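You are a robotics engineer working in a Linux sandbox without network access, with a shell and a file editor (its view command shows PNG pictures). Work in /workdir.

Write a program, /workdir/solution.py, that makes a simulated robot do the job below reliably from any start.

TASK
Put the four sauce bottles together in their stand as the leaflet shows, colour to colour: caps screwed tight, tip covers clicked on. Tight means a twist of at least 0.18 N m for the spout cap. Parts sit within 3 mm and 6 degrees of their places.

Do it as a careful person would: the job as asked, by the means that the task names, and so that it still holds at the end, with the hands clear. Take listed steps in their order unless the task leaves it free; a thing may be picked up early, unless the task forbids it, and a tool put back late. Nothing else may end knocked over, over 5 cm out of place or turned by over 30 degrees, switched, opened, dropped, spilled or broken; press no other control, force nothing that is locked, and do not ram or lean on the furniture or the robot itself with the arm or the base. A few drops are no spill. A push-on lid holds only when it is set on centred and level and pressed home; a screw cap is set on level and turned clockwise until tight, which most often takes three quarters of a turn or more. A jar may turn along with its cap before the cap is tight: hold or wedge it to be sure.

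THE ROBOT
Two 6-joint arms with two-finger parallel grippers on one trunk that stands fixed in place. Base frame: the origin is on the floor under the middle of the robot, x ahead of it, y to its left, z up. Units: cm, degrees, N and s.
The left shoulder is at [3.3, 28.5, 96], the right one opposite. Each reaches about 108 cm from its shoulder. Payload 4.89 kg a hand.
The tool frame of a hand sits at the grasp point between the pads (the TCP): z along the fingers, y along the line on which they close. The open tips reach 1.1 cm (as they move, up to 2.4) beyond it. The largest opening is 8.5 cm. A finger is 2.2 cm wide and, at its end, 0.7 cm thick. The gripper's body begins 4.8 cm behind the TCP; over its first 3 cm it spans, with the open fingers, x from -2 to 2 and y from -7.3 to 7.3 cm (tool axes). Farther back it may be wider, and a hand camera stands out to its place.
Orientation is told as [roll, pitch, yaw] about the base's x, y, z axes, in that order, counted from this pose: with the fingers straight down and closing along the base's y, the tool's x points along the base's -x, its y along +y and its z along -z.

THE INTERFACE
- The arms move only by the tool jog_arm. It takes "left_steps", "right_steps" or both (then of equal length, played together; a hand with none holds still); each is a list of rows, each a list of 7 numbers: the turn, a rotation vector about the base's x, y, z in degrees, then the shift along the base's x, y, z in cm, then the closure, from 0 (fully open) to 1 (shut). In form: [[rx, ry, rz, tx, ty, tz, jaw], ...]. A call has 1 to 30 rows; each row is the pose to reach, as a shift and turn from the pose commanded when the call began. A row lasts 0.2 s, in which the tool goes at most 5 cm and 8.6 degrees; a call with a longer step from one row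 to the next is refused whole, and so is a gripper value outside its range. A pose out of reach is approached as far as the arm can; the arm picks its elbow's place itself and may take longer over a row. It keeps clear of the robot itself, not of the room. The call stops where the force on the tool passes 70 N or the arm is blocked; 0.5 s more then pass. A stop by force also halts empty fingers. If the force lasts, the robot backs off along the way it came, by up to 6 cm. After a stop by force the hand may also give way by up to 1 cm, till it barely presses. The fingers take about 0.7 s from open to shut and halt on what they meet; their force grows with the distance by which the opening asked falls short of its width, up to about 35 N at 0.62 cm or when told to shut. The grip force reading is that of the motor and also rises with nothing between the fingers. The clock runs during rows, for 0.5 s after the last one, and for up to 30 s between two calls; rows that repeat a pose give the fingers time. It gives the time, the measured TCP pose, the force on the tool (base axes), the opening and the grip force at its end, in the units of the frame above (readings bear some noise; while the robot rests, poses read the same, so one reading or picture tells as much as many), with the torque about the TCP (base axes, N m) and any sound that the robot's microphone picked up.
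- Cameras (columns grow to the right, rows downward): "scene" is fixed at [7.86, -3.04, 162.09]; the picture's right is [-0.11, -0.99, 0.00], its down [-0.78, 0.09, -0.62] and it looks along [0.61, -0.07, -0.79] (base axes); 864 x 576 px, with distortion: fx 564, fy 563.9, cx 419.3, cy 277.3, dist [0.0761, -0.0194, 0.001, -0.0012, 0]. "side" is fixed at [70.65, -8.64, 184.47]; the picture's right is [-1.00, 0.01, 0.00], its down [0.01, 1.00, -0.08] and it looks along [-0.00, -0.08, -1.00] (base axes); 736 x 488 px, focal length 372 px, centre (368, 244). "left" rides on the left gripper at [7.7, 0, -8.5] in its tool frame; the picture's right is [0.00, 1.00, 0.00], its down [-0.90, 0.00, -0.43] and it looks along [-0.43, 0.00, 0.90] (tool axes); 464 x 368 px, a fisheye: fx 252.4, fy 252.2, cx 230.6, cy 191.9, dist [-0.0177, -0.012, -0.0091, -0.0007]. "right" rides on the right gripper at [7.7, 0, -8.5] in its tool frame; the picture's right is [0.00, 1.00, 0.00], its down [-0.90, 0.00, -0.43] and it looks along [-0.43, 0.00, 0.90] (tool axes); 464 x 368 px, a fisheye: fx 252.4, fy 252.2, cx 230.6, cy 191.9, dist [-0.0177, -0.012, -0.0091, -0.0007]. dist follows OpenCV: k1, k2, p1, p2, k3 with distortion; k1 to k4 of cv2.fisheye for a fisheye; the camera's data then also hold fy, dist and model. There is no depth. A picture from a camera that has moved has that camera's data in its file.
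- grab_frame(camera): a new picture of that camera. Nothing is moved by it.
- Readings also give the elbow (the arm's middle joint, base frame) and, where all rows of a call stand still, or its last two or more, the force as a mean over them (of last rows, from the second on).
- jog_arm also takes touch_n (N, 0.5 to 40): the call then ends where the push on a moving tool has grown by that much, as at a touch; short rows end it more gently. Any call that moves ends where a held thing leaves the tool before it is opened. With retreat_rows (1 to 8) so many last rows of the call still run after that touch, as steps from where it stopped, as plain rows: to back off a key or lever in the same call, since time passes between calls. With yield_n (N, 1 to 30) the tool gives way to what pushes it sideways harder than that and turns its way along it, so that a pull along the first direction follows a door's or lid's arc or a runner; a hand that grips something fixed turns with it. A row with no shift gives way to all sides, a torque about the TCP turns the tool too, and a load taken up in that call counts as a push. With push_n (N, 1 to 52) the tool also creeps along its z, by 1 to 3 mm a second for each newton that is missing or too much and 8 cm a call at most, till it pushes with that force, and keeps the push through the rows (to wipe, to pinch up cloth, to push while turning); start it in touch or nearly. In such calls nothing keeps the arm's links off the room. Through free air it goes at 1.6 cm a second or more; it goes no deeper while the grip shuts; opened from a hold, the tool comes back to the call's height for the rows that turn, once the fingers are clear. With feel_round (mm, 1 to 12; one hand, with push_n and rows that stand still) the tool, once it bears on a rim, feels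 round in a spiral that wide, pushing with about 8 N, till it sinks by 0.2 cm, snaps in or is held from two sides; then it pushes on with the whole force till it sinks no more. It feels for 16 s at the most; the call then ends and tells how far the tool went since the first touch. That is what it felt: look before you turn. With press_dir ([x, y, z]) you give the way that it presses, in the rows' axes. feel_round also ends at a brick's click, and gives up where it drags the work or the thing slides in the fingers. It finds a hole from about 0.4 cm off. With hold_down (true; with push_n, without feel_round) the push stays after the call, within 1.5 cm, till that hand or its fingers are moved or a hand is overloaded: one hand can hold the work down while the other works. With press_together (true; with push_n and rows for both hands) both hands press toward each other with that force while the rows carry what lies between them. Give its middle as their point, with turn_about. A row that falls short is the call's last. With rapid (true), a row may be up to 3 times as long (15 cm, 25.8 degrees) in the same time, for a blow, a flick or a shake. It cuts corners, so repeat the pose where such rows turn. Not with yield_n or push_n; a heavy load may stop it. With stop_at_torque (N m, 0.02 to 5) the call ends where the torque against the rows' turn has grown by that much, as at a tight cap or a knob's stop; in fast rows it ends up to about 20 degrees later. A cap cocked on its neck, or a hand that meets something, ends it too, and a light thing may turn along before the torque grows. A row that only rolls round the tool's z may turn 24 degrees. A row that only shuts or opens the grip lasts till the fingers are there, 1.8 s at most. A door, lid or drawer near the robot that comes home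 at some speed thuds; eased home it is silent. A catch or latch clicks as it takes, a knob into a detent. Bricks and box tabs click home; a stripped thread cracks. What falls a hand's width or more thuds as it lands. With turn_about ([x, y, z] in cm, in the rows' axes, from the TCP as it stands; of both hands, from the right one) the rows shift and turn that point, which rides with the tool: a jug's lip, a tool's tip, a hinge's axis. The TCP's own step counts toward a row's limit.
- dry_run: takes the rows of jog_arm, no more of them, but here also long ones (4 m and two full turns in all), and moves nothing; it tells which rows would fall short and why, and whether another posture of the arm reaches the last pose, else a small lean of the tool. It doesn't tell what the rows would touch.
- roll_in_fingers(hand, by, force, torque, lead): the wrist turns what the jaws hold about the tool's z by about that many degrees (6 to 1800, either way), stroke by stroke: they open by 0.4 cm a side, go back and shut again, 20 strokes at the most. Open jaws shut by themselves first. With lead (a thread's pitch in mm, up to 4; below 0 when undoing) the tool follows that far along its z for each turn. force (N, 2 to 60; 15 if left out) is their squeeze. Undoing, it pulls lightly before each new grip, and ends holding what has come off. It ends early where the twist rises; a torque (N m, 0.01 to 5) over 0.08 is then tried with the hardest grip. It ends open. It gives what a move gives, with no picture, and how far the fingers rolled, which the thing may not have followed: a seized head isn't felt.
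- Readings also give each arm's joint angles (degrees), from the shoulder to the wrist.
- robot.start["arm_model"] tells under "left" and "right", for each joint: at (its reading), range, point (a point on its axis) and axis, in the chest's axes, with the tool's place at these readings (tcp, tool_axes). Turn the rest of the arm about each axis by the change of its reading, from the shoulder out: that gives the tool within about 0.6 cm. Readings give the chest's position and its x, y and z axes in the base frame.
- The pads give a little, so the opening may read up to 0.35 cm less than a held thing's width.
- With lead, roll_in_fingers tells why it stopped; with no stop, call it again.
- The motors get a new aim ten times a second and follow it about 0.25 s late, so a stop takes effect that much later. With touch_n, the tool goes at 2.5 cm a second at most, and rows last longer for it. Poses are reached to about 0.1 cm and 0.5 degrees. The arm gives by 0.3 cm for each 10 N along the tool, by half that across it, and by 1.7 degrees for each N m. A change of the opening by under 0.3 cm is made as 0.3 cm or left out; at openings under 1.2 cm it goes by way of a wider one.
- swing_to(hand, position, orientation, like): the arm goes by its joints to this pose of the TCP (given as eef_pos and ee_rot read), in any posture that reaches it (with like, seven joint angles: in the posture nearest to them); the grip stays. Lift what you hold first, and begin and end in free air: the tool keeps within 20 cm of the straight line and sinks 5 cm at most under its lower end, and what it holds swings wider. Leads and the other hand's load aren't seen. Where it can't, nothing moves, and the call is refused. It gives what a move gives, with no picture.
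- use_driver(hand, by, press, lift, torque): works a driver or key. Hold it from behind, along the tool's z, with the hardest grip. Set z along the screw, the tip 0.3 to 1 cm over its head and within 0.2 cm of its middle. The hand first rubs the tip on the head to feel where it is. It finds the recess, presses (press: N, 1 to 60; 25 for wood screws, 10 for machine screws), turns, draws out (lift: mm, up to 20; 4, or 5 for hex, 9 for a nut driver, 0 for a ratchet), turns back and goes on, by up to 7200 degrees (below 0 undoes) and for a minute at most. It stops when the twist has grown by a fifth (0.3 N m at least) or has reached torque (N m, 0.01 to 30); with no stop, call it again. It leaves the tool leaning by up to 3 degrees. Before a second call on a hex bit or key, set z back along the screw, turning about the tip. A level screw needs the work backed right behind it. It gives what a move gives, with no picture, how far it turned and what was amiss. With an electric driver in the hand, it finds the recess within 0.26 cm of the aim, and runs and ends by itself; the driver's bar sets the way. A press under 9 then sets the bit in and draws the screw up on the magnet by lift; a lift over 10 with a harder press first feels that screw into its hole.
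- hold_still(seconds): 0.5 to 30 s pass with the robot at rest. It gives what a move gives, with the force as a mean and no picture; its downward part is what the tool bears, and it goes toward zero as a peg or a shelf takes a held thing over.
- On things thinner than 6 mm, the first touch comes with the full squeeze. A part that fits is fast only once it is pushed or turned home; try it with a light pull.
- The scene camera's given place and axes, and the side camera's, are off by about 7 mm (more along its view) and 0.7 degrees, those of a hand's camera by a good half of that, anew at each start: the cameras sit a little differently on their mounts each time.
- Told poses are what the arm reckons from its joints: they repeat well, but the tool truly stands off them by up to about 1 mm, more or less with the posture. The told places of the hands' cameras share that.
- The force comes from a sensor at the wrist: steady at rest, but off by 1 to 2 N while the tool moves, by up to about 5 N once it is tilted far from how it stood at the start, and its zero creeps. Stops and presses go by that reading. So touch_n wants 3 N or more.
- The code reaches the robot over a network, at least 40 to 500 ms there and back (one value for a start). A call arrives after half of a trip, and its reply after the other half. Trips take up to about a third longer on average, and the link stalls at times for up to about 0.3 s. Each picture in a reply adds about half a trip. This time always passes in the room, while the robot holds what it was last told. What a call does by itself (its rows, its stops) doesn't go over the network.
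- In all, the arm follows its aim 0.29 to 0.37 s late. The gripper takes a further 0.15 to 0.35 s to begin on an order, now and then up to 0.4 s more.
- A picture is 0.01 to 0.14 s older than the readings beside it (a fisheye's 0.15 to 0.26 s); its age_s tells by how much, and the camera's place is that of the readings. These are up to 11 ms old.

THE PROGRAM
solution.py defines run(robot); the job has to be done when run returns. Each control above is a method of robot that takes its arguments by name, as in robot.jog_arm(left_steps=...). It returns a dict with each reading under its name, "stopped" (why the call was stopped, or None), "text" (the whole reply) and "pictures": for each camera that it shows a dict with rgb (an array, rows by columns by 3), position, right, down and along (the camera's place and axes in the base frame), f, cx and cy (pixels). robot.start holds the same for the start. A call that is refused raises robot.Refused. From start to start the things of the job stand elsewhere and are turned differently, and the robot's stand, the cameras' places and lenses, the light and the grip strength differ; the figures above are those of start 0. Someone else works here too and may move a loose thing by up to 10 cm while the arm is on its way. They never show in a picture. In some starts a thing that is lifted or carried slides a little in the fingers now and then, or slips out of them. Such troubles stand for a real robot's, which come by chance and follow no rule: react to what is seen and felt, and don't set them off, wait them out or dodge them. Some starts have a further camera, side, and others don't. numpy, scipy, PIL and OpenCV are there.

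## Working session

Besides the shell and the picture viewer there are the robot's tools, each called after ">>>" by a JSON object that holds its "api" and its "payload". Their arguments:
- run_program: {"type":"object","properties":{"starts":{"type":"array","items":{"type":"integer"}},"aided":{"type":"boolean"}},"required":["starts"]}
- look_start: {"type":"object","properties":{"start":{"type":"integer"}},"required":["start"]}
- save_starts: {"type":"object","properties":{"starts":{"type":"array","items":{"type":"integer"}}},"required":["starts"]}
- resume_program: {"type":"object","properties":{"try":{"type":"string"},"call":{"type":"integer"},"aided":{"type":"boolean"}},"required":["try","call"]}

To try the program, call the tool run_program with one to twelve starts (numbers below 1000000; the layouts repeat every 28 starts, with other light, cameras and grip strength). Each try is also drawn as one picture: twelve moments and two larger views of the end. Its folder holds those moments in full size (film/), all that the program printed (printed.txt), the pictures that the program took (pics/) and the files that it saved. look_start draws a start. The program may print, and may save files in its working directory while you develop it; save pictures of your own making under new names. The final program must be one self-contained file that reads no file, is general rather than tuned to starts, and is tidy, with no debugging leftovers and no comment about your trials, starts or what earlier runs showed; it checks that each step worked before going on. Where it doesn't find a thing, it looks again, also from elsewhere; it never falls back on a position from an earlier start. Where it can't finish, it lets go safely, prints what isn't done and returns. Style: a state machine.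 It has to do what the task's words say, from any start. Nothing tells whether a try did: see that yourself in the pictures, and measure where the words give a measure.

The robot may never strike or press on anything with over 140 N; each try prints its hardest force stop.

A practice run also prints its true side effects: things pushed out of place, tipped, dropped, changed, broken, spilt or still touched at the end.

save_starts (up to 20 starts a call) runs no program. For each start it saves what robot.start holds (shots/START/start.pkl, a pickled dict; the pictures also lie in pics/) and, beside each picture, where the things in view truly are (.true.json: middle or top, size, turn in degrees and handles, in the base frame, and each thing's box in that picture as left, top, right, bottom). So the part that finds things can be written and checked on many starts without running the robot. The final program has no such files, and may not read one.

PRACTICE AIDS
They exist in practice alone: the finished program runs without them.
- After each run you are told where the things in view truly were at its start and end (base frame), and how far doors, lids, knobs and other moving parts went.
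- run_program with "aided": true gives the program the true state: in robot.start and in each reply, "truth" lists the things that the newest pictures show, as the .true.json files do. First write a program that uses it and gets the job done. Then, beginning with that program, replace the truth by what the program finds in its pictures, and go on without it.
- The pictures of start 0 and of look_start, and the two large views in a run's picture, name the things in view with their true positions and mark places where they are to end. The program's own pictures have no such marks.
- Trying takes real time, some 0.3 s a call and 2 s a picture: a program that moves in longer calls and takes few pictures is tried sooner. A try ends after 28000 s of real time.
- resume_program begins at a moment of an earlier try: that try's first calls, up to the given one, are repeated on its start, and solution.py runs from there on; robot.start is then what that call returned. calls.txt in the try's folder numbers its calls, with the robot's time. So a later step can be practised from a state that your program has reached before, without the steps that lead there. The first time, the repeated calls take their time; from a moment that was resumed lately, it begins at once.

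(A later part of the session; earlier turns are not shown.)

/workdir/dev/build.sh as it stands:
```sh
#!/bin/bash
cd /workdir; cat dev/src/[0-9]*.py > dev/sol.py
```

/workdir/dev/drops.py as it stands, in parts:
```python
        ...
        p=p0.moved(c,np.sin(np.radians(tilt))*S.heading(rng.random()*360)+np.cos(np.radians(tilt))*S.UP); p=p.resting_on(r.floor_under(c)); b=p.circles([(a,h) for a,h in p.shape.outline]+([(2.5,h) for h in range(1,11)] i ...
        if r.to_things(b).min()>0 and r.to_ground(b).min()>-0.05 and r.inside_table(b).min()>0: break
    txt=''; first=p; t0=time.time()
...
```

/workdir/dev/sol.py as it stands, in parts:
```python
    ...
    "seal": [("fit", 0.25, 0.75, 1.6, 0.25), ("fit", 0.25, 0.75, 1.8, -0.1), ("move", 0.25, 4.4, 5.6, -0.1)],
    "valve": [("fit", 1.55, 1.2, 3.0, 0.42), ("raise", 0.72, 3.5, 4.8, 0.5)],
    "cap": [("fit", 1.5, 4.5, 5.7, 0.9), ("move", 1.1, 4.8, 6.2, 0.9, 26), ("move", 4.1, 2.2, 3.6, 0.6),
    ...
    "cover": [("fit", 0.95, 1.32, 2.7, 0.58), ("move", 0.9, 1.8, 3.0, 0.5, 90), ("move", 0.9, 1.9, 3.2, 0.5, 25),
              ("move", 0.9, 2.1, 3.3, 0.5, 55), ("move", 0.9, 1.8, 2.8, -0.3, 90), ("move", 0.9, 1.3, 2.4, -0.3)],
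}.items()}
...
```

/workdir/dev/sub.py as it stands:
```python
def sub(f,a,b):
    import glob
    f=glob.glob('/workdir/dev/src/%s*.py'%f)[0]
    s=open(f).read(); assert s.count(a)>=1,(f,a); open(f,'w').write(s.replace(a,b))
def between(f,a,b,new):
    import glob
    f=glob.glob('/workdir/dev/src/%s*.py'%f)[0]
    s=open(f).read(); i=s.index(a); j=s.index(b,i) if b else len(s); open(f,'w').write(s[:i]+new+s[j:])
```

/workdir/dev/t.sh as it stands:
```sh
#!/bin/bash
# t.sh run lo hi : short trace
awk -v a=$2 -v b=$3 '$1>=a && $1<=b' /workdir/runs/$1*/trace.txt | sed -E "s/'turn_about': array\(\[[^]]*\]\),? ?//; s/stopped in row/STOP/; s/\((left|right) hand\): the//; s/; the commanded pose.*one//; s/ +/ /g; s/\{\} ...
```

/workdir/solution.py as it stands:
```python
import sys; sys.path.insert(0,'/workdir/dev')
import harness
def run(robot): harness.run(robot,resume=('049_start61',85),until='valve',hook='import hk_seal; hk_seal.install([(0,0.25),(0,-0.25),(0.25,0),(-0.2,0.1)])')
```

```bash
cd /workdir/dev; ./t.sh 050_start61 85 175 210 | grep -E "hook_on|push_seal|check_fit pic"
```

```text
96 hook_on r 3 [-8.6 -8.65 0.01 -2.68 -1.35 -0.78 1. ] -> [69.43, -3.69, 91.87] [-12.3, -0.2, 44.8] F [0.5, 0.3, -0.5] T [-0.07, 0.07, -0.03] w 0.77 t 223.9
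97 hook_on r 2 [ 0.07 0.35 -0.1 0.05 -0.03 -0.1 1. ] -> [69.52, -3.66, 91.7] [-11.8, 0.2, 44.8] F [0.5, 0.5, -0.4] T [-0.1, 0.09, -0.03] w 0.77 t 225.3
98 hook_on r 3 [-0. -0.28 -0.1 -0.04 -0.06 -2.93 1. ] -> [69.48, -3.74, 88.76] [-12.2, -0.2, 44.8] F [0.1, 0.5, -0.3] T [-0.09, 0.0, -0.01] w 0.77 t 226.9
99 hook_on r 2 [ 0. 0.28 -0.1 0.56 -0.55 0.01 1. ] {'touch_n': 6.0} -> [70.04, -4.31, 88.73] [-11.8, 0.2, 44.3] F [-0.1, 0.6, -0.7] T [-0.1, -0.01, -0.02] w 0.77 t 228.4
100 hook_on r 12 [ 0. 0. 0. -0. -0. -0.8 1. ] {'touch_n': 4} -> [70.01, -4.27, 88.4] [-11.8, 0.2, 44.3] F [0.8, 0.9, 0.2] T [-0.13, 0.12, -0.04] w 0.77 STOP 8 as much as was asked; the commanded pose now lies o
101 hook_on r 3 [0. 0. 0. 0. 0. 0. 0.81] -> [69.99, -4.25, 88.5] [-11.8, 0.2, 44.3] F [0.4, 0.4, 0.5] T [-0.08, 0.05, -0.02] w 1.65 t 233.1
102 hook_on r 3 [0. 0. 0. 0. 0. 2. 0.81] -> [70.01, -4.26, 90.42] [-11.8, 0.2, 44.3] F [0.4, 0.7, -1.0] T [-0.13, 0.04, -0.03] w 1.65 t 234.7
103 push_seal r 3 [ 8.58 8.1 -0. -1.33 1.22 -0.82 0.57] -> [68.76, -3.09, 89.67] [-0.2, -0.1, 44.3] F [0.7, -0.5, -0.6] T [0.08, 0.09, -0.01] w 3.76 t 236.3
104 push_seal r 2 [ 0.07 0.21 0.02 -0.08 0.05 -0.07 0.57] -> [68.64, -3.0, 89.54] [-0.2, -0.1, 44.3] F [0.4, -0.1, -0.5] T [0.01, 0.05, 0.0] w 3.76 t 237.8
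105 push_seal r 18 [ 0. 0. 0. -0. -0. -3.26 0.57] {'touch_n': 18} -> [68.77, -2.95, 87.18] [-0.1, -0.5, 44.5] F [-0.1, 0.0, -0.9] T [0.0, -0.03, 0.0] w 3.85 STOP 18 as much as was asked; the commanded pose now 
106 push_seal r 8 [ 0. 0. 0. -0. -0. -1.38 0.57] {'touch_n': 30} -> [68.86, -2.9, 86.62] [0.1, -0.6, 44.5] F [-1.8, -1.2, 14.8] T [0.17, 0.18, 0.01] w 3.72 t 245.1
107 push_seal r 5 [0. 0. 0. 0. 0. 6. 0.57] -> [68.77, -2.98, 91.8] [0.0, -0.4, 44.5] F [0.6, -0.2, -1.8] T [0.04, 0.09, -0.01] w 3.63 t 247.1
109 check_fit picture right
119 hook_on r 3 [ 8.46 8.37 0. -1.23 -2.95 -0.78 1. ] -> [73.25, -7.59, 91.8] [12.0, 0.0, 44.7] F [0.9, -0.2, 0.1] T [0.05, 0.11, 0.03] w 0.77 t 274.1
120 hook_on r 3 [-0. -0. 0. 0.01 -0.02 -3.03 1. ] -> [73.31, -7.55, 88.72] [11.9, 0.0, 44.7] F [0.2, -0.7, -0.3] T [0.12, 0.02, 0.0] w 0.77 t 275.7
121 hook_on r 2 [ 0.07 0.07 0. -0.05 -0.06 0.05 1. ] -> [73.23, -7.64, 88.8] [12.0, 0.0, 44.7] F [0.1, -0.2, -0.4] T [0.06, 0.01, 0.01] w 0.77 t 277.1
122 hook_on r 2 [-0. -0. 0. -0.53 0.6 -0.03 1. ] {'touch_n': 6.0} -> [72.68, -7.09, 88.77] [12.0, 0.0, 44.7] F [0.7, -0.6, -0.3] T [0.12, 0.05, 0.02] w 0.77 t 278.7
123 hook_on r 12 [ 0. 0. 0. -0. -0. -0.8 1. ] {'touch_n': 4} -> [72.68, -7.08, 88.4] [11.9, 0.0, 44.7] F [0.2, -0.7, 0.9] T [0.18, 0.01, 0.0] w 0.77 STOP 9 as much as was asked; the commanded pose now lies on t
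124 hook_on r 3 [0. 0. 0. 0. 0. 0. 0.81] -> [72.67, -7.08, 88.33] [11.9, 0.0, 44.7] F [0.1, -0.5, -0.5] T [0.11, 0.0, -0.01] w 1.67 t 283.4
125 hook_on r 3 [0. 0. 0. 0. 0. 2. 0.81] -> [72.68, -7.06, 90.36] [11.9, 0.0, 44.7] F [0.2, -0.5, -1.3] T [0.12, 0.04, -0.02] w 1.67 t 285.0
126 push_seal r 3 [-8.46 -8.37 -0. 0.99 -1.01 -0.76 0.57] -> [73.67, -8.04, 89.69] [-0.1, -0.1, 44.7] F [0.2, -0.3, -0.1] T [0.03, 0.03, 0.0] w 3.67 t 286.6
127 push_seal r 2 [ 0. 0.14 0. -0. -0.03 -0.09 0.57] -> [73.69, -8.05, 89.49] [-0.1, -0.1, 44.7] F [0.1, 0.0, 0.0] T [0.0, 0.0, 0.01] w 3.67 t 288.0
128 push_seal r 18 [ 0. 0. 0. -0. -0. -3.21 0.57] {'touch_n': 18} -> [73.76, -8.04, 86.96] [0.2, -0.1, 44.7] F [0.5, -0.5, 11.9] T [0.05, 0.07, 0.02] w 3.72 t 292.6
129 push_seal r 5 [0. 0. 0. 0. 0. 6. 0.57] -> [73.67, -8.07, 92.3] [0.3, 0.2, 44.7] F [0.1, 0.2, -1.1] T [-0.03, 0.02, -0.02] w 3.67 t 294.7
131 check_fit picture right
141 hook_on r 3 [-8.91 -8.34 -0.04 -2.74 -1.15 -0.8 1. ] -> [79.34, -13.42, 91.81] [-11.9, 0.4, 45.1] F [0.6, 0.3, -0.6] T [-0.05, 0.09, -0.03] w 0.77 t 321.8
142 hook_on r 3 [ 0.21 -0.35 -0.1 0.05 0.01 -3.04 1. ] -> [79.4, -13.37, 88.8] [-12.2, 0.1, 45.1] F [-0.1, -0.3, 1.4] T [0.01, 0.05, 0.01] w 0.77 t 323.4
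143 hook_on r 2 [ 0.21 0.07 -0.1 0.56 -0.6 -0.03 1. ] {'touch_n': 6.0} -> [79.93, -14.02, 88.7] [-11.8, -0.2, 45.1] F [0.9, 0.0, 0.3] T [0.0, 0.15, -0.02] w 0.77 t 324.9
144 hook_on r 12 [ 0. 0. 0. -0. -0. -0.8 1. ] {'touch_n': 4} -> [80.01, -14.0, 88.46] [-11.8, -0.2, 45.1] F [1.0, -0.3, 1.4] T [0.03, 0.16, -0.02] w 0.77 STOP 7 as much as was asked; the commanded pose now lies
145 hook_on r 3 [0. 0. 0. 0. 0. 0. 0.81] -> [80.0, -13.99, 88.51] [-11.8, -0.2, 45.1] F [0.9, -0.1, 0.9] T [0.01, 0.15, -0.01] w 1.65 t 329.3
146 hook_on r 3 [0. 0. 0. 0. 0. 2. 0.81] -> [80.01, -13.99, 90.48] [-11.9, -0.2, 45.1] F [0.4, 0.3, -0.7] T [-0.06, 0.04, -0.03] w 1.65 t 330.9
147 push_seal r 3 [ 8.26 8.57 -0. -1.41 0.97 -0.88 0.57] -> [78.57, -13.06, 89.59] [0.1, -0.2, 44.9] F [1.0, -0.7, 0.2] T [0.1, 0.14, 0.0] w 3.76 t 332.5
148 push_seal r 18 [ 0. 0. 0. -0. -0. -3.31 0.57] {'touch_n': 18} -> [78.64, -13.02, 86.88] [-0.1, -0.4, 44.9] F [0.8, -0.8, 10.2] T [0.06, 0.11, 0.01] w 3.81 t 337.1
149 push_seal r 5 [0. 0. 0. 0. 0. 6. 0.57] -> [78.56, -13.0, 92.28] [0.1, -0.2, 44.9] F [0.3, -0.6, -1.5] T [0.09, 0.03, -0.02] w 3.76 t 339.1
151 check_fit picture right
161 hook_on r 3 [-8.83 -8.28 -0.03 -2.96 -1.36 -0.78 1. ] -> [84.14, -18.79, 91.8] [-12.4, 0.3, 44.8] F [1.5, 0.4, -0.3] T [-0.05, 0.21, -0.03] w 0.77 t 366.2
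162 hook_on r 3 [ 0.5 0.07 -0.2 0.05 0.02 -3.03 1. ] -> [84.22, -18.73, 88.73] [-12.0, 0.0, 44.9] F [0.7, 0.0, 0.0] T [-0.01, 0.1, 0.0] w 0.77 t 367.8
163 hook_on r 2 [-0. 0. -0.3 0.54 -0.61 0.04 1. ] {'touch_n': 6.0} -> [84.74, -19.35, 88.82] [-12.0, -0.1, 44.4] F [0.4, 0.3, -0.9] T [-0.07, 0.07, -0.01] w 0.77 t 369.3
164 hook_on r 12 [ 0. 0. 0. -0. -0. -0.8 1. ] {'touch_n': 4} -> [84.74, -19.31, 88.34] [-12.0, -0.1, 44.4] F [0.8, -0.2, 0.9] T [0.04, 0.1, 0.0] w 0.77 STOP 11 as much as was asked; the commanded pose now lies 
165 hook_on r 3 [0. 0. 0. 0. 0. 0. 0.81] -> [84.75, -19.3, 88.38] [-11.9, -0.1, 44.4] F [0.2, -0.2, 1.7] T [0.0, 0.06, 0.01] w 1.56 t 374.5
166 hook_on r 3 [0. 0. 0. 0. 0. 2. 0.81] -> [84.75, -19.32, 90.35] [-12.0, -0.1, 44.4] F [0.6, 0.0, -0.8] T [-0.03, 0.08, -0.03] w 1.56 t 376.1
167 push_seal r 3 [ 8.5 8.47 -0. -1.07 1.28 -0.75 0.57] -> [83.67, -18.04, 89.62] [0.1, 0.1, 44.4] F [1.1, -0.7, -1.1] T [0.11, 0.14, 0.0] w 3.67 t 377.7
168 push_seal r 18 [ 0. 0. 0. -0. -0. -3.34 0.57] {'touch_n': 18} -> [83.8, -18.07, 87.84] [0.1, 0.1, 44.3] F [0.0, -0.4, 2.1] T [-0.05, -0.05, -0.01] w 3.72 STOP 16 as much as was asked; the commanded pose now
169 push_seal r 12 [ 0. 0. 0. -0. -0. -2.04 0.57] {'touch_n': 30} -> [83.77, -18.07, 86.55] [0.2, -0.2, 44.4] F [-0.9, 0.3, 15.3] T [0.11, 0.13, 0.02] w 3.72 t 385.1
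170 push_seal r 5 [0. 0. 0. 0. 0. 6. 0.57] -> [83.67, -18.03, 91.75] [0.2, 0.1, 44.4] F [0.0, -0.3, -1.3] T [0.06, 0.0, 0.01] w 3.67 t 387.1
172 check_fit picture right
```

```bash
cd /workdir/dev; (timeout 500 ./py drops.py cover 80 1 > /tmp/d1.txt 2>&1 &) ; timeout 250 ./py drops.py cap 50 1; timeout 120 ./py drops.py seal 40 1; timeout 150 ./py drops.py valve 40 1; cat /tmp/d1.txt
```

```text
cap {'121 raise0 fit0': 18, '90 raise0 fit0': 20, '90 move0>90 raise0 fit0': 2, '121 move0>120 raise0 fit0': 6, '90 move2>90 raise0 fit0': 3, '121 move2>120 raise0 fit0': 1}
seal {'0 fit1': 40}
32 143  NONE [-4.72 -7.04  0.98] 179 things 2.0 leaflet 29.9 steps 12.0 2s
31 143  NONE [ 26.51 -15.9    0.98] 32 things 16.3 leaflet 33.7 steps 1.7 1s
34 143  NONE [43.97 -3.05  0.98] -18 things 9.8 leaflet 32.4 steps 2.2 0s
29 143  NONE [-1.8   8.36  0.98] 208 things 3.4 leaflet 15.5 steps 14.6 1s
valve {'0 fit0': 11, '180 raise1>90 raise1 fit0': 4, '143 raise1 fit0': 11, '143 move1>140 raise1 fit0': 8, '143 NONE': 4, '0 raise0 fit0': 2}
cover {'90 fit0': 29, '90 move0>90 fit0': 29, '90 move3>90 fit0': 4, '90 move1>90 fit0': 14, '90 move5>90 fit0': 2, '90 move2>90 fit0': 1, '90 move4>90 fit0': 1}
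```

```bash
cd /workdir/dev; cat > /tmp/e1.py <<'E'
from sub import *
sub('7_','''("raise", 0.72, 3.5, 4.8, 0.5)],''','''("raise", 0.72, 3.5, 4.8, 0.5), ("move", 0.72, 3.5, 4.1, 0.3),
              ("move", 0.72, 3.3, 4.2, 0.6, 50), ("move", 0.6, 3.1, 4.0, 0.8, 90)],''')
E
./py /tmp/e1.py; ./build.sh; sed -i 's/and r.inside_table(b).min()>0: break/and r.inside_table(b).min()>0 and (len(sys.argv)<5 or min(r.to_things(b).min(),r.to_steps(b).min()+9*(rng.random()<0.6))<float(sys.argv[4])): break/' drops.py
(timeout 500 ./py drops.py cover 50 2 0.3 > /tmp/d1.txt 2>&1 ; timeout 200 ./py drops.py seal 30 2 0.3 >> /tmp/d1.txt 2>&1 ) & timeout 150 ./py drops.py valve 40 1;  timeout 150 ./py drops.py valve 40 2 0.3; timeout 250 ./py drops.py cap 40 2 0.3; wait; cat /tmp/d1.txt
```

```text
34 143  NONE [43.97 -3.05  0.98] -18 things 9.8 leaflet 32.4 steps 2.2 0s
valve {'0 fit0': 11, '180 raise1>90 raise1 fit0': 4, '143 raise1 fit0': 11, '143 move1>140 raise1 fit0': 7, '143 move4>140 raise1 fit0': 1, '143 move3>140 raise1 fit0': 3, '0 raise0 fit0': 2, '143 NONE': 1}
53 143  NONE [50.62  6.56  0.98] 79 things 1.8 leaflet 33.4 steps 2.2 0s
valve {'143 move4>140 raise1 fit0': 3, '143 raise1 fit0': 10, '143 move3>140 raise1 fit0': 2, '180 raise1>90 raise1 fit0': 7, '180 raise1>70 raise1 fit0': 1, '143 move1>140 raise1 fit0': 7, '180 raise1>60 raise1 fit0': 1, '0 fit0': 4, '180 raise1>90 move1>140 raise1 fit0': 1, '143 NONE': 1, '0 raise0 fit0': 3}
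29 121  NONE [-3.15  7.    1.65] 197 things 2.0 leaflet 17.0 steps 13.2 4s
38 121  NONE [-2.37  7.3   1.65] 178 things 2.3 leaflet 15.5 steps 14.9 4s
cap {'90 move0>90 raise0 fit0': 5, '90 move2>90 raise0 fit0': 4, '121 move1>120 raise0 fit0': 3, '121 raise0 fit0': 6, '90 raise0 fit0': 14, '121 move0>120 raise0 fit0': 6, '121 NONE': 2}
40 90  NONE [14.75  5.66  0.66] -61 things 0.7 leaflet 21.1 steps 2.3 1s
32 90  NONE [-2.45  6.28  0.66] 149 things 1.3 leaflet 17.5 steps 14.0 3s
49 90  NONE [ 6.41 -5.94  0.66] 22 things 0.9 leaflet 26.4 steps 10.0 2s
35 90  NONE [ 3.35 -5.99  0.66] 131 things 1.0 leaflet 26.8 steps 13.3 3s
42 90  NONE [-8.53 -6.01  0.66] 131 things 1.0 leaflet 27.7 steps 7.1 3s
28 90  NONE [15.   -6.03  0.66] 92 things 1.2 leaflet 26.7 steps 1.6 1s
40 90  NONE [14.23 -5.95  0.66] -21 things 1.0 leaflet 31.2 steps 2.7 2s
52 90  NONE [-6.42 -6.08  0.66] 53 things 1.1 leaflet 24.8 steps 10.5 3s
28 90  NONE [6.19 6.01 0.66] 217 things 1.0 leaflet 15.4 steps 10.4 2s
47 90  NONE [15.78 -2.64  0.66] 45 things 1.4 leaflet 20.4 steps 1.0 1s
50 90  NONE [14.81 -6.16  0.66] 74 things 1.2 leaflet 23.8 steps 1.4 1s
cover {'90 move3>90 fit0': 5, '90 NONE': 11, '90 move2>90 fit0': 5, '90 move1>90 fit0': 4, '90 move4>90 fit0': 4, '90 move5>90 fit0': 8, '90 move0>90 fit0': 8, '90 fit0': 5}
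seal {'0 fit1': 30}
```

```bash
cd /workdir/dev; cat > /tmp/e1.py <<'E'
from sub import *
sub('7_','''              ("move", 0.9, 2.1, 3.3, 0.5, 55), ("move", 0.9, 1.8, 2.8, -0.3, 90), ("move", 0.9, 1.3, 2.4, -0.3)],''','''              ("move", 0.9, 2.1, 3.3, 0.5, 55), ("move", 0.9, 2.1, 3.2, 0.5, 72), ("move", 0.9, 2.1, 3.2, 0.5, 40),
              ("move", 0.9, 1.8, 2.8, -0.3, 90), ("move", 0.9, 1.3, 2.4, -0.3)],''')
E
./py /tmp/e1.py; ./build.sh; (timeout 500 ./py drops.py cover 50 3 0.3 > /tmp/d1.txt 2>&1 ) & timeout 500 ./py drops.py cover 50 2 0.3; wait; cat /tmp/d1.txt; cat src/4_survey.py | sed -n '/def find_seals/,/^def find_bottles/p'
```

```text
40 90  NONE [14.75  5.66  0.66] -61 things 0.7 leaflet 21.1 steps 2.3 1s
32 90  NONE [-2.45  6.28  0.66] 149 things 1.3 leaflet 17.5 steps 14.0 3s
28 90  NONE [15.   -6.03  0.66] 92 things 1.2 leaflet 26.7 steps 1.6 2s
40 90  NONE [14.23 -5.95  0.66] -21 things 1.0 leaflet 31.2 steps 2.7 2s
28 90  NONE [6.19 6.01 0.66] 217 things 1.0 leaflet 15.4 steps 10.4 3s
47 90  NONE [15.78 -2.64  0.66] 45 things 1.4 leaflet 20.4 steps 1.0 1s
50 90  NONE [14.81 -6.16  0.66] 74 things 1.2 leaflet 23.8 steps 1.4 2s
cover {'90 move3>90 fit0': 5, '90 NONE': 7, '90 move2>90 fit0': 5, '90 move1>90 fit0': 4, '90 move4>90 fit0': 2, '90 move7>90 fit0': 8, '90 move5>90 fit0': 3, '90 move0>90 fit0': 8, '90 move6>90 fit0': 3, '90 fit0': 5}
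46 90  NONE [51.85 -4.98  0.66] 146 things 1.2 leaflet 40.6 steps 1.6 0s
38 90  NONE [11.67  6.27  0.66] 149 things 1.3 leaflet 15.0 steps 4.5 2s
53 90  NONE [0.66 6.21 0.66] 58 things 1.2 leaflet 15.6 steps 16.2 2s
55 90  NONE [6.88 6.14 0.66] 32 things 1.1 leaflet 15.5 steps 9.9 2s
29 90  NONE [10.52 -7.48  0.66] -64 things 0.6 leaflet 29.9 steps 7.4 3s
37 90  NONE [14.89  7.85  0.66] 45 things 2.9 leaflet 13.8 steps 1.2 1s
32 90  NONE [19.59 24.25  0.66] -133 things 1.0 leaflet 1.4 steps 7.3 1s
48 90  NONE [11.58 -6.58  0.66] -74 things 1.0 leaflet 24.8 steps 5.2 3s
30 90  NONE [6.82 6.29 0.66] 54 things 1.3 leaflet 11.4 steps 10.0 2s
52 90  NONE [15.2  -1.26  0.66] 102 things 0.8 leaflet 20.9 steps 1.8 2s
46 90  NONE [-14.97  -5.73   0.66] 50 things 0.9 leaflet 28.2 steps 1.7 3s
54 90  NONE [15.52 -1.6   0.66] -68 things 1.1 leaflet 20.4 steps 2.0 2s
cover {'90 move3>90 fit0': 8, '90 move6>90 fit0': 5, '90 move5>90 fit0': 2, '90 move0>90 fit0': 4, '90 move7>90 fit0': 7, '90 NONE': 12, '90 move2>90 fit0': 5, '90 fit0': 4, '90 move1>90 fit0': 1, '90 move4>90 fit0': 2}
def find_seals(views, room):
    """Dark rings that lie on the ribs, the trays or the table."""
    found = []
    for floor in (RIB_TOP, TABLE_TOP + 0.3):
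        spots = table_map(room, floor + SEAL_CORD)
        scores = np.sort([ring_map(view, spots, (1.2, 2.9), SEAL_RADIUS) for view in views], 0)[-2:].mean(0)
        for spot in peaks(scores * (room.to_stand(spots) > 1.5), spots, 0.17, 3.5):
            if all(norm(spot - seal.middle) > 3.5 for seal in found):
                found.append(Part("seal", "black", spot))
    return found


def bottle_wall(view, foot, heights):
    """Pixels of the side of a standing bottle that faces a camera, a row for each height; None if not in view."""
    facing = unit((view.origin - foot) * FLAT)
    rim = np.array([foot + BOTTLE_RADIUS * facing @ turn(UP * angle) for angle in span(56, 14)])
    pixels = view.project(np.array([rim + UP * height for height in heights]))
    steep = angle_between(view.origin - foot - UP * LABEL_BAND[1], UP) < 10
    return None if steep or not view.under(view.open, pixels).all() else pixels


def label_evidence(views, foot):
    """How much darker than its body the label of a bottle that stands here is, and how well each colour covers it."""
    steps, covers = [], [np.zeros(4)]
    for view in views:
        pixels = bottle_wall(view, foot, (LABEL_BAND[0] + 0.8, LABEL_BAND[1] - 0.8, 3.0, 4.2, 11.0))
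        if pixels is not None:
            pale = np.log(sample(view.rgb.min(-1), pixels) + 12).mean(1)
            steps.append(np.clip(min(pale[2:4].mean(), pale[4]) - pale[:2].mean(), 0, 0.4))
            covers.append([view.under(view.colours[colour], pixels[:2]).mean() for colour in SAUCES])
    return sum(steps) / max(len(steps), 2), np.sort(covers, 0)[-2:].mean(0)


def find_bottles(views, room):
```

```bash
cd /workdir/runs; for d in 0[2-4]*; do f=$d/printed.txt; [ -f $f ] || continue; n=$(grep -c "has slipped" $f); i=$(grep -c "injected" $f); c=$(wc -l < $d/calls.txt); e=$(grep -E "All four|Not done" $f | cut -c1-70); [ $c -gt 450 ] && echo "$d calls $c slips $n inj $i $e"; done
```

```text
030_start0 calls 14854 slips 0 inj 0 
037_start29 calls 732 slips 0 inj 0 All four bottles are put together.
037_start31 calls 744 slips 1 inj 0 All four bottles are put together.
037_start38 calls 862 slips 0 inj 0 All four bottles are put together.
037_start42 calls 952 slips 0 inj 0 All four bottles are put together.
038_start31 calls 921 slips 0 inj 0 
039_start31 calls 623 slips 0 inj 0 
040_start31 calls 612 slips 0 inj 0 
042_start60 calls 735 slips 0 inj 0 All four bottles are put together.
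042_start61 calls 467 slips 1 inj 0 
042_start62 calls 713 slips 0 inj 0 All four bottles are put together.
042_start63 calls 724 slips 0 inj 0 All four bottles are put together.
042_start64 calls 1088 slips 0 inj 0 All four bottles are put together.
042_start65 calls 756 slips 1 inj 0 
043_start67 calls 815 slips 0 inj 0 All four bottles are put together.
043_start68 calls 822 slips 0 inj 0 All four bottles are put together.
044_start69 calls 552 slips 8 inj 7 
044_start71 calls 459 slips 7 inj 7 
048_start73 calls 760 slips 6 inj 6 Not done: cap (brown), cap (yellow), tightening of the cap (brown), ti
048_start74 calls 986 slips 7 inj 7 Not done: cap (brown), tightening of the cap (brown), cover (brown).
049_start56 calls 718 slips 2 inj 0 Not done: seal (yellow), valve (yellow), cap (yellow), tightening of t
049_start58 calls 1007 slips 5 inj 0 Not done: cover (red).
049_start61 calls 716 slips 0 inj 0 All four bottles are put together.
049_start65 calls 839 slips 3 inj 0 All four bottles are put together.
```

```bash
cd /workdir/dev; cat src/3_vision.py; sed -n 1,140p src/4_survey.py
```

```text
# ------------------------------------------------------------------------------------ vision

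# Straight stretches of the fully open gripper's outline (tool frame, the side y > 0), and how
# many points are taken along each.
GRIPPER_EDGES = (
    ((0.99, 4.33, 0.83), (1.01, 4.90, 0.86), 3), ((-1.06, 4.26, 1.03), (0.94, 4.25, 1.03), 5),
    ((-1.09, 4.26, -2.58), (-1.11, 4.26, 0.72), 7), ((0.75, 5.52, -0.95), (0.86, 5.50, -2.64), 4),
    ((0.80, 6.09, -3.25), (0.87, 6.52, -3.49), 3), ((1.24, 7.28, -4.47), (1.23, 7.10, -6.00), 6),
    ((1.21, 0.71, -4.98), (1.22, 1.26, -4.99), 4), ((1.15, 1.55, -5.17), (1.09, 1.56, -5.35), 2),
)
HUES = {"red": (-20, 10), "brown": (10, 35), "yellow": (35, 70), "green": (100, 162), "teal": (162, 200),
        "blue": (200, 235)}
WIDEST_VIEW = 56.0

Blob = namedtuple("Blob", "ray solid_angle border wholeness")


def sample(image, pixels):
    return map_coordinates(image, [pixels[..., 1], pixels[..., 0]], order=1, mode="nearest")


def morph(mask, operation, size):
    return cv2.morphologyEx(mask.astype(np.uint8), operation, np.ones((size, size), np.uint8)) > 0


def borders(mask):
    return [line[:, 0] for line in cv2.findContours(mask.astype(np.uint8), cv2.RETR_EXTERNAL, cv2.CHAIN_APPROX_NONE)[0]]


def steepest(layers, spots, outward, reach):
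    """Near each spot, along its outward direction: the place of the steepest edge, and that edge's step."""
    steps = span(reach, 0.25)
    profile = np.dstack([sample(layer, spots[:, None] + steps[:, None] * outward[:, None]) for layer in layers])
    rise, steps = profile[:, 6:] - profile[:, :-6], steps[3:-3]
    rise = norm(rise) if len(layers) > 1 else rise[..., 0]
    weight = np.maximum(rise - rise.max(1, keepdims=True) / 2, 0) * (np.abs(steps - steps[rise.argmax(1), None]) < 2)
    return spots + outward * (weight @ steps / (weight.sum(1) + 1e-9))[:, None], rise.max(1)


def told_axes(picture):
    return Rotation.from_matrix(np.array([picture["right"], picture["down"], picture["along"]]).T).as_matrix()


class Lens:
    """The fisheye of a hand camera, and how it truly sits on its mount."""

    def __init__(self, picture):
        self.focal = np.array([picture["f"], picture.get("fy", picture["f"])])
        self.centre = np.array([picture["cx"], picture["cy"]])
        self.bend = picture["dist"]
        self.size = np.array(picture["rgb"].shape[1::-1])
        self.offset = np.zeros(3)  # from the told place to CAMERA_PLACE, in the camera's axes
        self.mount = np.zeros(6)  # from there to the true place and axes
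        self.white = np.ones(3, np.float32)
        pixels = np.dstack(np.meshgrid(*map(np.arange, self.size)))
        self.field = self.rays(pixels)[..., 2] > cos(radians(WIDEST_VIEW))
        self.field[[0, -1]] = self.field[:, [0, -1]] = False

    def stretch(self, angle):
        return angle * (1 + sum(k * angle ** (2 * n + 2) for n, k in enumerate(self.bend)))

    def rays(self, pixels):
        offset, angles = (pixels - self.centre) / self.focal, np.linspace(0, 1.35, 400)
        angle = np.interp(norm(offset), self.stretch(angles), angles)[..., None]
        return np.concatenate([unit(offset) * np.sin(angle), np.cos(angle)], -1)

    def project(self, points):
        """Pixels of points in the camera's own frame."""
        radius = norm(points[..., :2]) + 1e-9
        angle = np.minimum(np.arctan2(radius, points[..., 2]), 1.35)
        return self.centre + self.focal * points[..., :2] * (self.stretch(angle) / radius)[..., None]

    def project_tool(self, points, mount=None):
        """Pixels of points in the tool frame."""
        mount = self.mount if mount is None else mount
        return self.project(((points - CAMERA_PLACE) @ CAMERA_AXES - mount[:3]) @ turn(mount[3:]))

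    def calibrate(self, pictures, poses):
        """Find the mount from the open gripper's outline, and the colour cast from grey things."""
        self.offset = np.mean([(pose.eye - p["position"]) @ told_axes(p) for p, pose in zip(pictures, poses)], 0)
        pixels = np.concatenate([p["rgb"][20:230:3, 60:400:3].reshape(-1, 3) for p in pictures]).astype(float)
        brightest = pixels.max(1)
        grey = pixels[(pixels.min(1) > 0.78 * brightest) & (brightest > 80) & (brightest < 240)]
        self.white = np.median(grey / grey.mean(1, keepdims=True), 0).astype(np.float32)

        image = np.max([p["rgb"].mean(-1) for p in pictures], 0)
        points, ways = [], []
        for (start, end, count), side in product(GRIPPER_EDGES, (1, -1)):
            start, end = np.multiply(start, [1, side, 1]), np.multiply(end, [1, side, 1])
            points += [start + (end - start) * (n + 0.5) / count for n in range(count)]
            ways += [(end - start) * side] * count
        points = np.array(points)
        tangents = unit(self.project_tool(points + 1e-3 * np.array(ways)) - self.project_tool(points))
        outward = tangents[:, ::-1] * [1, -1]

        def contrast(mount):
            spots = self.project_tool(points, mount)
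            return (sample(image, spots + 3 * outward) - sample(image, spots - 3 * outward)).mean()

        mount = max(grid(span(1, 0.1), span(1, 0.1), span(1.2, 0.3), [0], [0], [0]), key=contrast)
        for reach in (6, 4, 3):
            edges, steps = steepest([image], self.project_tool(points, mount), outward, reach)
            clear = (steps > 12) & (edges[:, 1] < self.size[1] - 4)

            def errors(trial):
                return np.r_[((self.project_tool(points, trial) - edges) * outward).sum(1)[clear], trial[3:] * 0.8]

            mount = least_squares(errors, mount, loss="soft_l1", f_scale=0.4).x
        self.mount = mount

    def gripper_mask(self, opening):
        """The pixels that the hand's own fingers and palm cover."""
        inner, tip = opening / 2, reach_of_tips(opening)
        pad = grid([-1.1, 0, 1.1], [inner, inner + 0.7], [tip - 0.1, tip - 2, tip - 4])
        backing = grid([-1.0, 1.0], [inner + 0.7, inner + 1.35], [tip - 0.6, tip - 2, tip - 4])
        links = np.vstack([grid([-1.9, 1.9], [inner + 0.2, inner + 1.5, inner + 3.2], [tip - 4.1]),
                           grid([-1.9, 1.9], [1.0, 4.0, 7.2], [-8.0])])
        palm = grid([-1.5, 1.5], [-3.2, -1.6, 0], [-4.8, -7.5])
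        mask = np.zeros(self.size[::-1], np.uint8)
        for corners, side in product((pad, backing, links, palm), (1, -1)):
            hull = cv2.convexHull(self.project_tool(corners * [1, side, 1]).round().astype(np.int32))
            cv2.fillConvexPoly(mask, hull, 1)
        return morph(mask, cv2.MORPH_DILATE, 3)


class View:
    """A hand camera's picture, with its pixels sorted by colour."""

    def __init__(self, picture, lens, opening):
        self.lens = lens
        self.origin = picture["position"] + told_axes(picture) @ (lens.offset + lens.mount[:3])
        self.axes = told_axes(picture) @ turn(lens.mount[3:])
        self.open = lens.field & ~lens.gripper_mask(opening)
        self.rgb = cv2.GaussianBlur(picture["rgb"].astype(np.float32), (0, 0), 0.6) / lens.white
        hue, saturation, value = cv2.split(cv2.cvtColor(self.rgb, cv2.COLOR_RGB2HSV))
        hue = (hue + 30) % 360 - 30
        self.layers = np.sqrt(np.moveaxis(self.rgb, -1, 0))
        self.light = np.log(self.rgb[..., 1:].mean(-1) + 12)
        self.chroma = saturation * value / 100
        self.tints, self.colours, self.known_blobs = {}, {}, {}
        for name, (low, high) in HUES.items():
            self.tints[name] = (hue >= low) & (hue < high) & self.open & (saturation > 0.11)
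            tinted = self.tints[name] & (saturation > 0.16) & (self.chroma > 0.04)
            strong = morph(tinted & (saturation > 0.3) & (self.chroma > 0.09), cv2.MORPH_OPEN, 2)
            self.colours[name] = morph(strong, cv2.MORPH_DILATE, 5) & tinted

    def project(self, points):
        return self.lens.project((points - self.origin) @ self.axes)

    def rays(self, pixels):
        return self.lens.rays(pixels) @ self.axes.T

    def under(self, mask, pixels):
        pixels = np.clip(pixels.round().astype(int), 0, self.lens.size - 1)
        return mask[pixels[..., 1], pixels[..., 0]]

    def shows(self, points, colour=None):
        """Whether points lie in the open part of the picture, and on a colour if one is given."""
        return self.under(self.colours[colour] if colour else self.open, self.project(points))

    def scale(self, point):
        """Centimetres per pixel at a point."""
        return norm(point - self.origin) / self.lens.focal[0]

    def on_level(self, rays, z):
        return self.origin + rays * ((z - self.origin[2]) / np.minimum(rays[..., 2], -0.05))[..., None]

    def blobs(self, colour):
        if colour not in self.known_blobs:
            mask = morph(morph(self.colours[colour], cv2.MORPH_CLOSE, 3), cv2.MORPH_OPEN, 3)
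            self.known_blobs[colour] = [self.blob(border) for border in borders(mask)]
        return self.known_blobs[colour]

    def blob(self, border, reach=3):
        """The blob whose border runs along the steepest edges close to a closed line of pixels."""
        free = self.under(self.open, border[:, None] + grid([-1, 0, 1], [-1, 0, 1])).all(1)
        outward = unit(np.roll(border, -2, 0) - np.roll(border, 2, 0))[:, ::-1] * [-1, 1]
        border = steepest(self.layers, border + 0.3 * outward, outward, reach)[0]
        moments = cv2.moments(border.astype(np.float32))
        middle = np.array([moments["m10"], moments["m01"]]) / max(moments["m00"], 1e-6)
        return Blob(self.rays(middle), moments["m00"] / self.lens.focal.prod(), self.rays(border[free]), free.mean())

    def silhouette(self, part):
        """The pixels that a part would cover."""
        mask = np.zeros(self.open.shape, np.uint8)
        circles = self.project(part.circles(part.shape.outline, 24)).round().astype(np.int32)
        for pair in zip(circles, circles[1:]):
            cv2.fillConvexPoly(mask, cv2.convexHull(np.vstack(pair)), 1)
        return mask


# ------------------------------------------------------------- finding things by their edges

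def edge(start, end, step, count=24):
    """A pattern of point pairs along a line: the first of each is brighter and lies a step off it."""
    points = np.linspace(start, end, count)
    return np.array([points + step, points - step])


def ring(bright, dark, count=32):
    """A pattern of point pairs on two circles."""
    ways = np.array([heading(360 * n / count) for n in range(count)])
    return np.array([ways * bright, ways * dark])


def contrast(views, pairs, layer="light", limit=9.0):
    """The mean step between the paired points of patterns (..., 2, count, 3)."""
    total = seen = 0
    for view in views:
        pixels = view.project(pairs)
        shown = view.under(view.open, pixels).all(-2)
        values = sample(getattr(view, layer), pixels)
        total = total + (np.clip(values[..., 0, :] - values[..., 1, :], -limit, limit) * shown).sum(-1)
        seen = seen + shown.sum(-1)
    return total / np.maximum(seen, 0.6 * pairs.shape[-2])


def search(pattern, score, frame, ranges, rounds=2):
    """The frame, shifted and turned within ranges of (half, step) for u, v and yaw, where a pattern scores best."""
    halves, steps = np.array(ranges, float).T
    best = np.zeros(3)
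    for _ in range(rounds + 1):
        trials = best + grid(*map(span, halves, steps))
        shape = (-1,) + (1,) * (pattern.ndim - 1)
        flat = (pattern[..., 0] + 1j * pattern[..., 1]) * np.exp(1j * np.radians(trials[:, 2])).reshape(shape)
        flat += (trials[:, 0] + 1j * trials[:, 1]).reshape(shape)
        scores = score(frame.point(np.stack(np.broadcast_arrays(flat.real, flat.imag, pattern[..., 2]), -1)))
        best = trials[scores.argmax()]
        halves, steps = np.minimum(halves, steps), steps / 3
    return Frame(frame.point([*best[:2], 0]), frame.yaw + best[2]), scores.max()


FIXED = (0, 1)
LABEL_UPWARD = np.array([0, sin(radians(LABEL_LEAN)), cos(radians(LABEL_LEAN))])
LABEL_SPOTS = STAND_LABELS[:, None] + np.array([[u, 0, 0] + LABEL_UPWARD * w
                                                 for u in np.linspace(-2.8, 2.8, 5) for w in (-0.6, 0.6)])


def label_cover(views, spots):
    """For the spots (..., 4, count, 3) of the stand's labels: how well each colour covers each label."""
    cover = []
    for colour in SAUCES:
        shares = [view.under(view.tints[colour], view.project(spots)).mean(-1) for view in views]
        cover.append(np.sort(shares, 0)[-2:].mean(0))
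    return np.stack(cover, -1)


def find_stand(views, order=None):
    """The stand's frame and the order of its colours, from the row of labels; None if it is not in view."""
    orders = np.array([[SAUCES.index(name) for name in order]] if order else list(permutations(range(4))))
    pitch, guesses = STAND_LABELS[1, 0] - STAND_LABELS[0, 0], []
    for view in views:
        spots = [(colour, view.on_level(blob.ray, TABLE_TOP + STAND_LABELS[0, 2]))
                 for colour in SAUCES for blob in view.blobs(colour)]
        for (first, a), (second, b) in combinations(spots, 2):
            if first != second and abs(norm(a - b) - pitch) < 1.0:
                yaw = azimuth_of(b - a if np.cross(b - a, a)[2] > 0 else a - b)
                between = Frame(at_height((a + b) / 2, TABLE_TOP), yaw)
                guesses += [Frame(between.point([n * pitch, -STAND_LABELS[0, 1], 0]), yaw) for n in (-1, 0, 1)]
    if not guesses:
        return None

    def score(spots):
        return label_cover(views, spots)[..., range(4), orders].mean(-1).max(-1)

    guess = guesses[score(np.array([frame.point(LABEL_SPOTS) for frame in guesses])).argmax()]
    stand = search(LABEL_SPOTS, score, guess, [(0.9, 0.3), (0.9, 0.3), (4, 2)], rounds=0)[0]
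    cover = label_cover(views, stand.point(LABEL_SPOTS))[range(4), orders]
    best = cover.sum(1).argmax()
    if (np.sort(cover[best])[:2] < (0 if order else 0.35, 0.55)).any():
        return None
    return refine_stand(views, stand), [SAUCES[n] for n in orders[best]]


def refine_stand(views, stand):
    """The stand's frame, to a fraction of a pixel, from the borders of its labels."""
    gap = 1.3 * min(view.scale(stand.origin) for view in views)
    borders = []
    for label, side in product(STAND_LABELS, (1, -1)):
        long_side = label + side * LABEL_HALF[1] * LABEL_UPWARD + [[-2.8, 0, 0], [2.8, 0, 0]]
        short_side = label + [side * LABEL_HALF[0], 0, 0] + np.outer((-0.5, 0.5), LABEL_UPWARD)
        borders += [edge(*long_side, -side * gap * unit([0, 1, 0.4]), 5), edge(*short_side, [-side * gap, 0, 0], 3)]
    return search(np.concatenate(borders, 1), lambda pairs: contrast(views, pairs, "chroma"), stand,
                  [(3.0, 0.15), (0.6, 0.15), (1.5, 0.75)])[0]


def find_table(views, stand):
    """The table's frame, at its front left corner, and its width up to the wall."""
    def score(pairs):
        return contrast(views, pairs, limit=0.5)

    front = search(edge([-35, 0, 0], [35, 0, 0], [0, 0.5, 0]), score, Frame(stand.point([0, -22, 0]), stand.yaw),
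                   [FIXED, (14, 0.5), (30, 1.0)], rounds=1)[0]
    table = search(edge([0, 2, 0], [0, 45, 0], [0.5, 0, 0]), score, Frame(front.point([-44, 0, 0]), front.yaw),
                   [(16, 0.4), FIXED, FIXED], rounds=1)[0]
    seam = np.concatenate([edge([side, 1, 0], [side, 60, 0], [side, 0, 0], 60) for side in (0.6, -0.6)], 1)
    wall = search(seam, lambda pairs: contrast(views, pairs, limit=0.1), Frame(table.point([97, 0, 0]), table.yaw),
                  [(7, 0.25), FIXED, FIXED], rounds=1)[0]
    return table, table.local(wall.origin)[0]


def find_leaflet(views, table, width):
    """The frame at the middle of the leaflet's lower edge."""
    def score(pairs):
        return contrast(views, pairs, limit=0.25)

    half, upward = LEAFLET_WIDTH / 2, np.array([0, sin(radians(LEAFLET_LEAN)), cos(radians(LEAFLET_LEAN))])
    foot = edge([-15, 0, 0], [15, 0, 0], [0, 0.35, 0], 20)
    sides = [edge([side * half, 0, 0] + upward, [side * half, 0, 0] + 10 * upward, [-side * 0.35, 0, 0], 8)
             for side in (1, -1)]
    leaflet = Frame(table.point([width / 2 - 4, 47, 0]), table.yaw)
    leaflet = search(foot, score, leaflet, [FIXED, (11, 0.35), (21, 1.5)], rounds=1)[0]
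    return search(np.concatenate([foot] + sides, 1), score, leaflet, [(16, 0.35), FIXED, FIXED], rounds=1)[0]


MAP_STEP = 0.2


def table_map(room, z):
    """A lattice of points over the table, as rows and columns."""
    columns, rows = np.meshgrid(np.arange(0, room.table_width, MAP_STEP), np.arange(0, TABLE_DEPTH, MAP_STEP))
    return room.table.point(np.dstack([columns, rows, np.full_like(rows, z - TABLE_TOP)]))


def find_trays(views, room):
    spots = table_map(room, TRAY_RIM)
    teal = sum(view.shows(spots, "teal").astype(int) for view in views)
    seen = sum(view.shows(spots).astype(int) for view in views)
    mask = morph(teal > 0.5 * seen, cv2.MORPH_OPEN, 5).astype(np.uint8)
```

```bash
cd /workdir/dev; (timeout 400 ./py lay.py 47 48 49 50 51 > /tmp/d1.txt 2>&1 ) & timeout 400 ./py lay.py 52 53 54 55; wait; cat /tmp/d1.txt; cp sol.py ../solution.py; python3 -m pyflakes sol.py 2>&1 | head; awk 'length>120' sol.py
```

```text
52 truth 16 missing [] trays 2 []
     
53 truth 16 missing [] trays 2 []
     
54 truth 16 missing [] trays 2 ['drip valve [73.8, -12.3, 73.0] tilt 0: d=1.4 tilt 0']
     
55 truth 16 missing [] trays 2 []
     
47 truth 16 missing [] trays 2 []
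     
48 truth 16 missing [] trays 2 []
     
49 truth 16 missing [] trays 2 []
     
50 truth 16 missing [] trays 2 []
     
51 truth 16 missing [] trays 2 []
     bcap 88/121: rmove2(30,c27) rraise0(57,c16) rfit0(0,c1)
python3.13: No module named pyflakes
```

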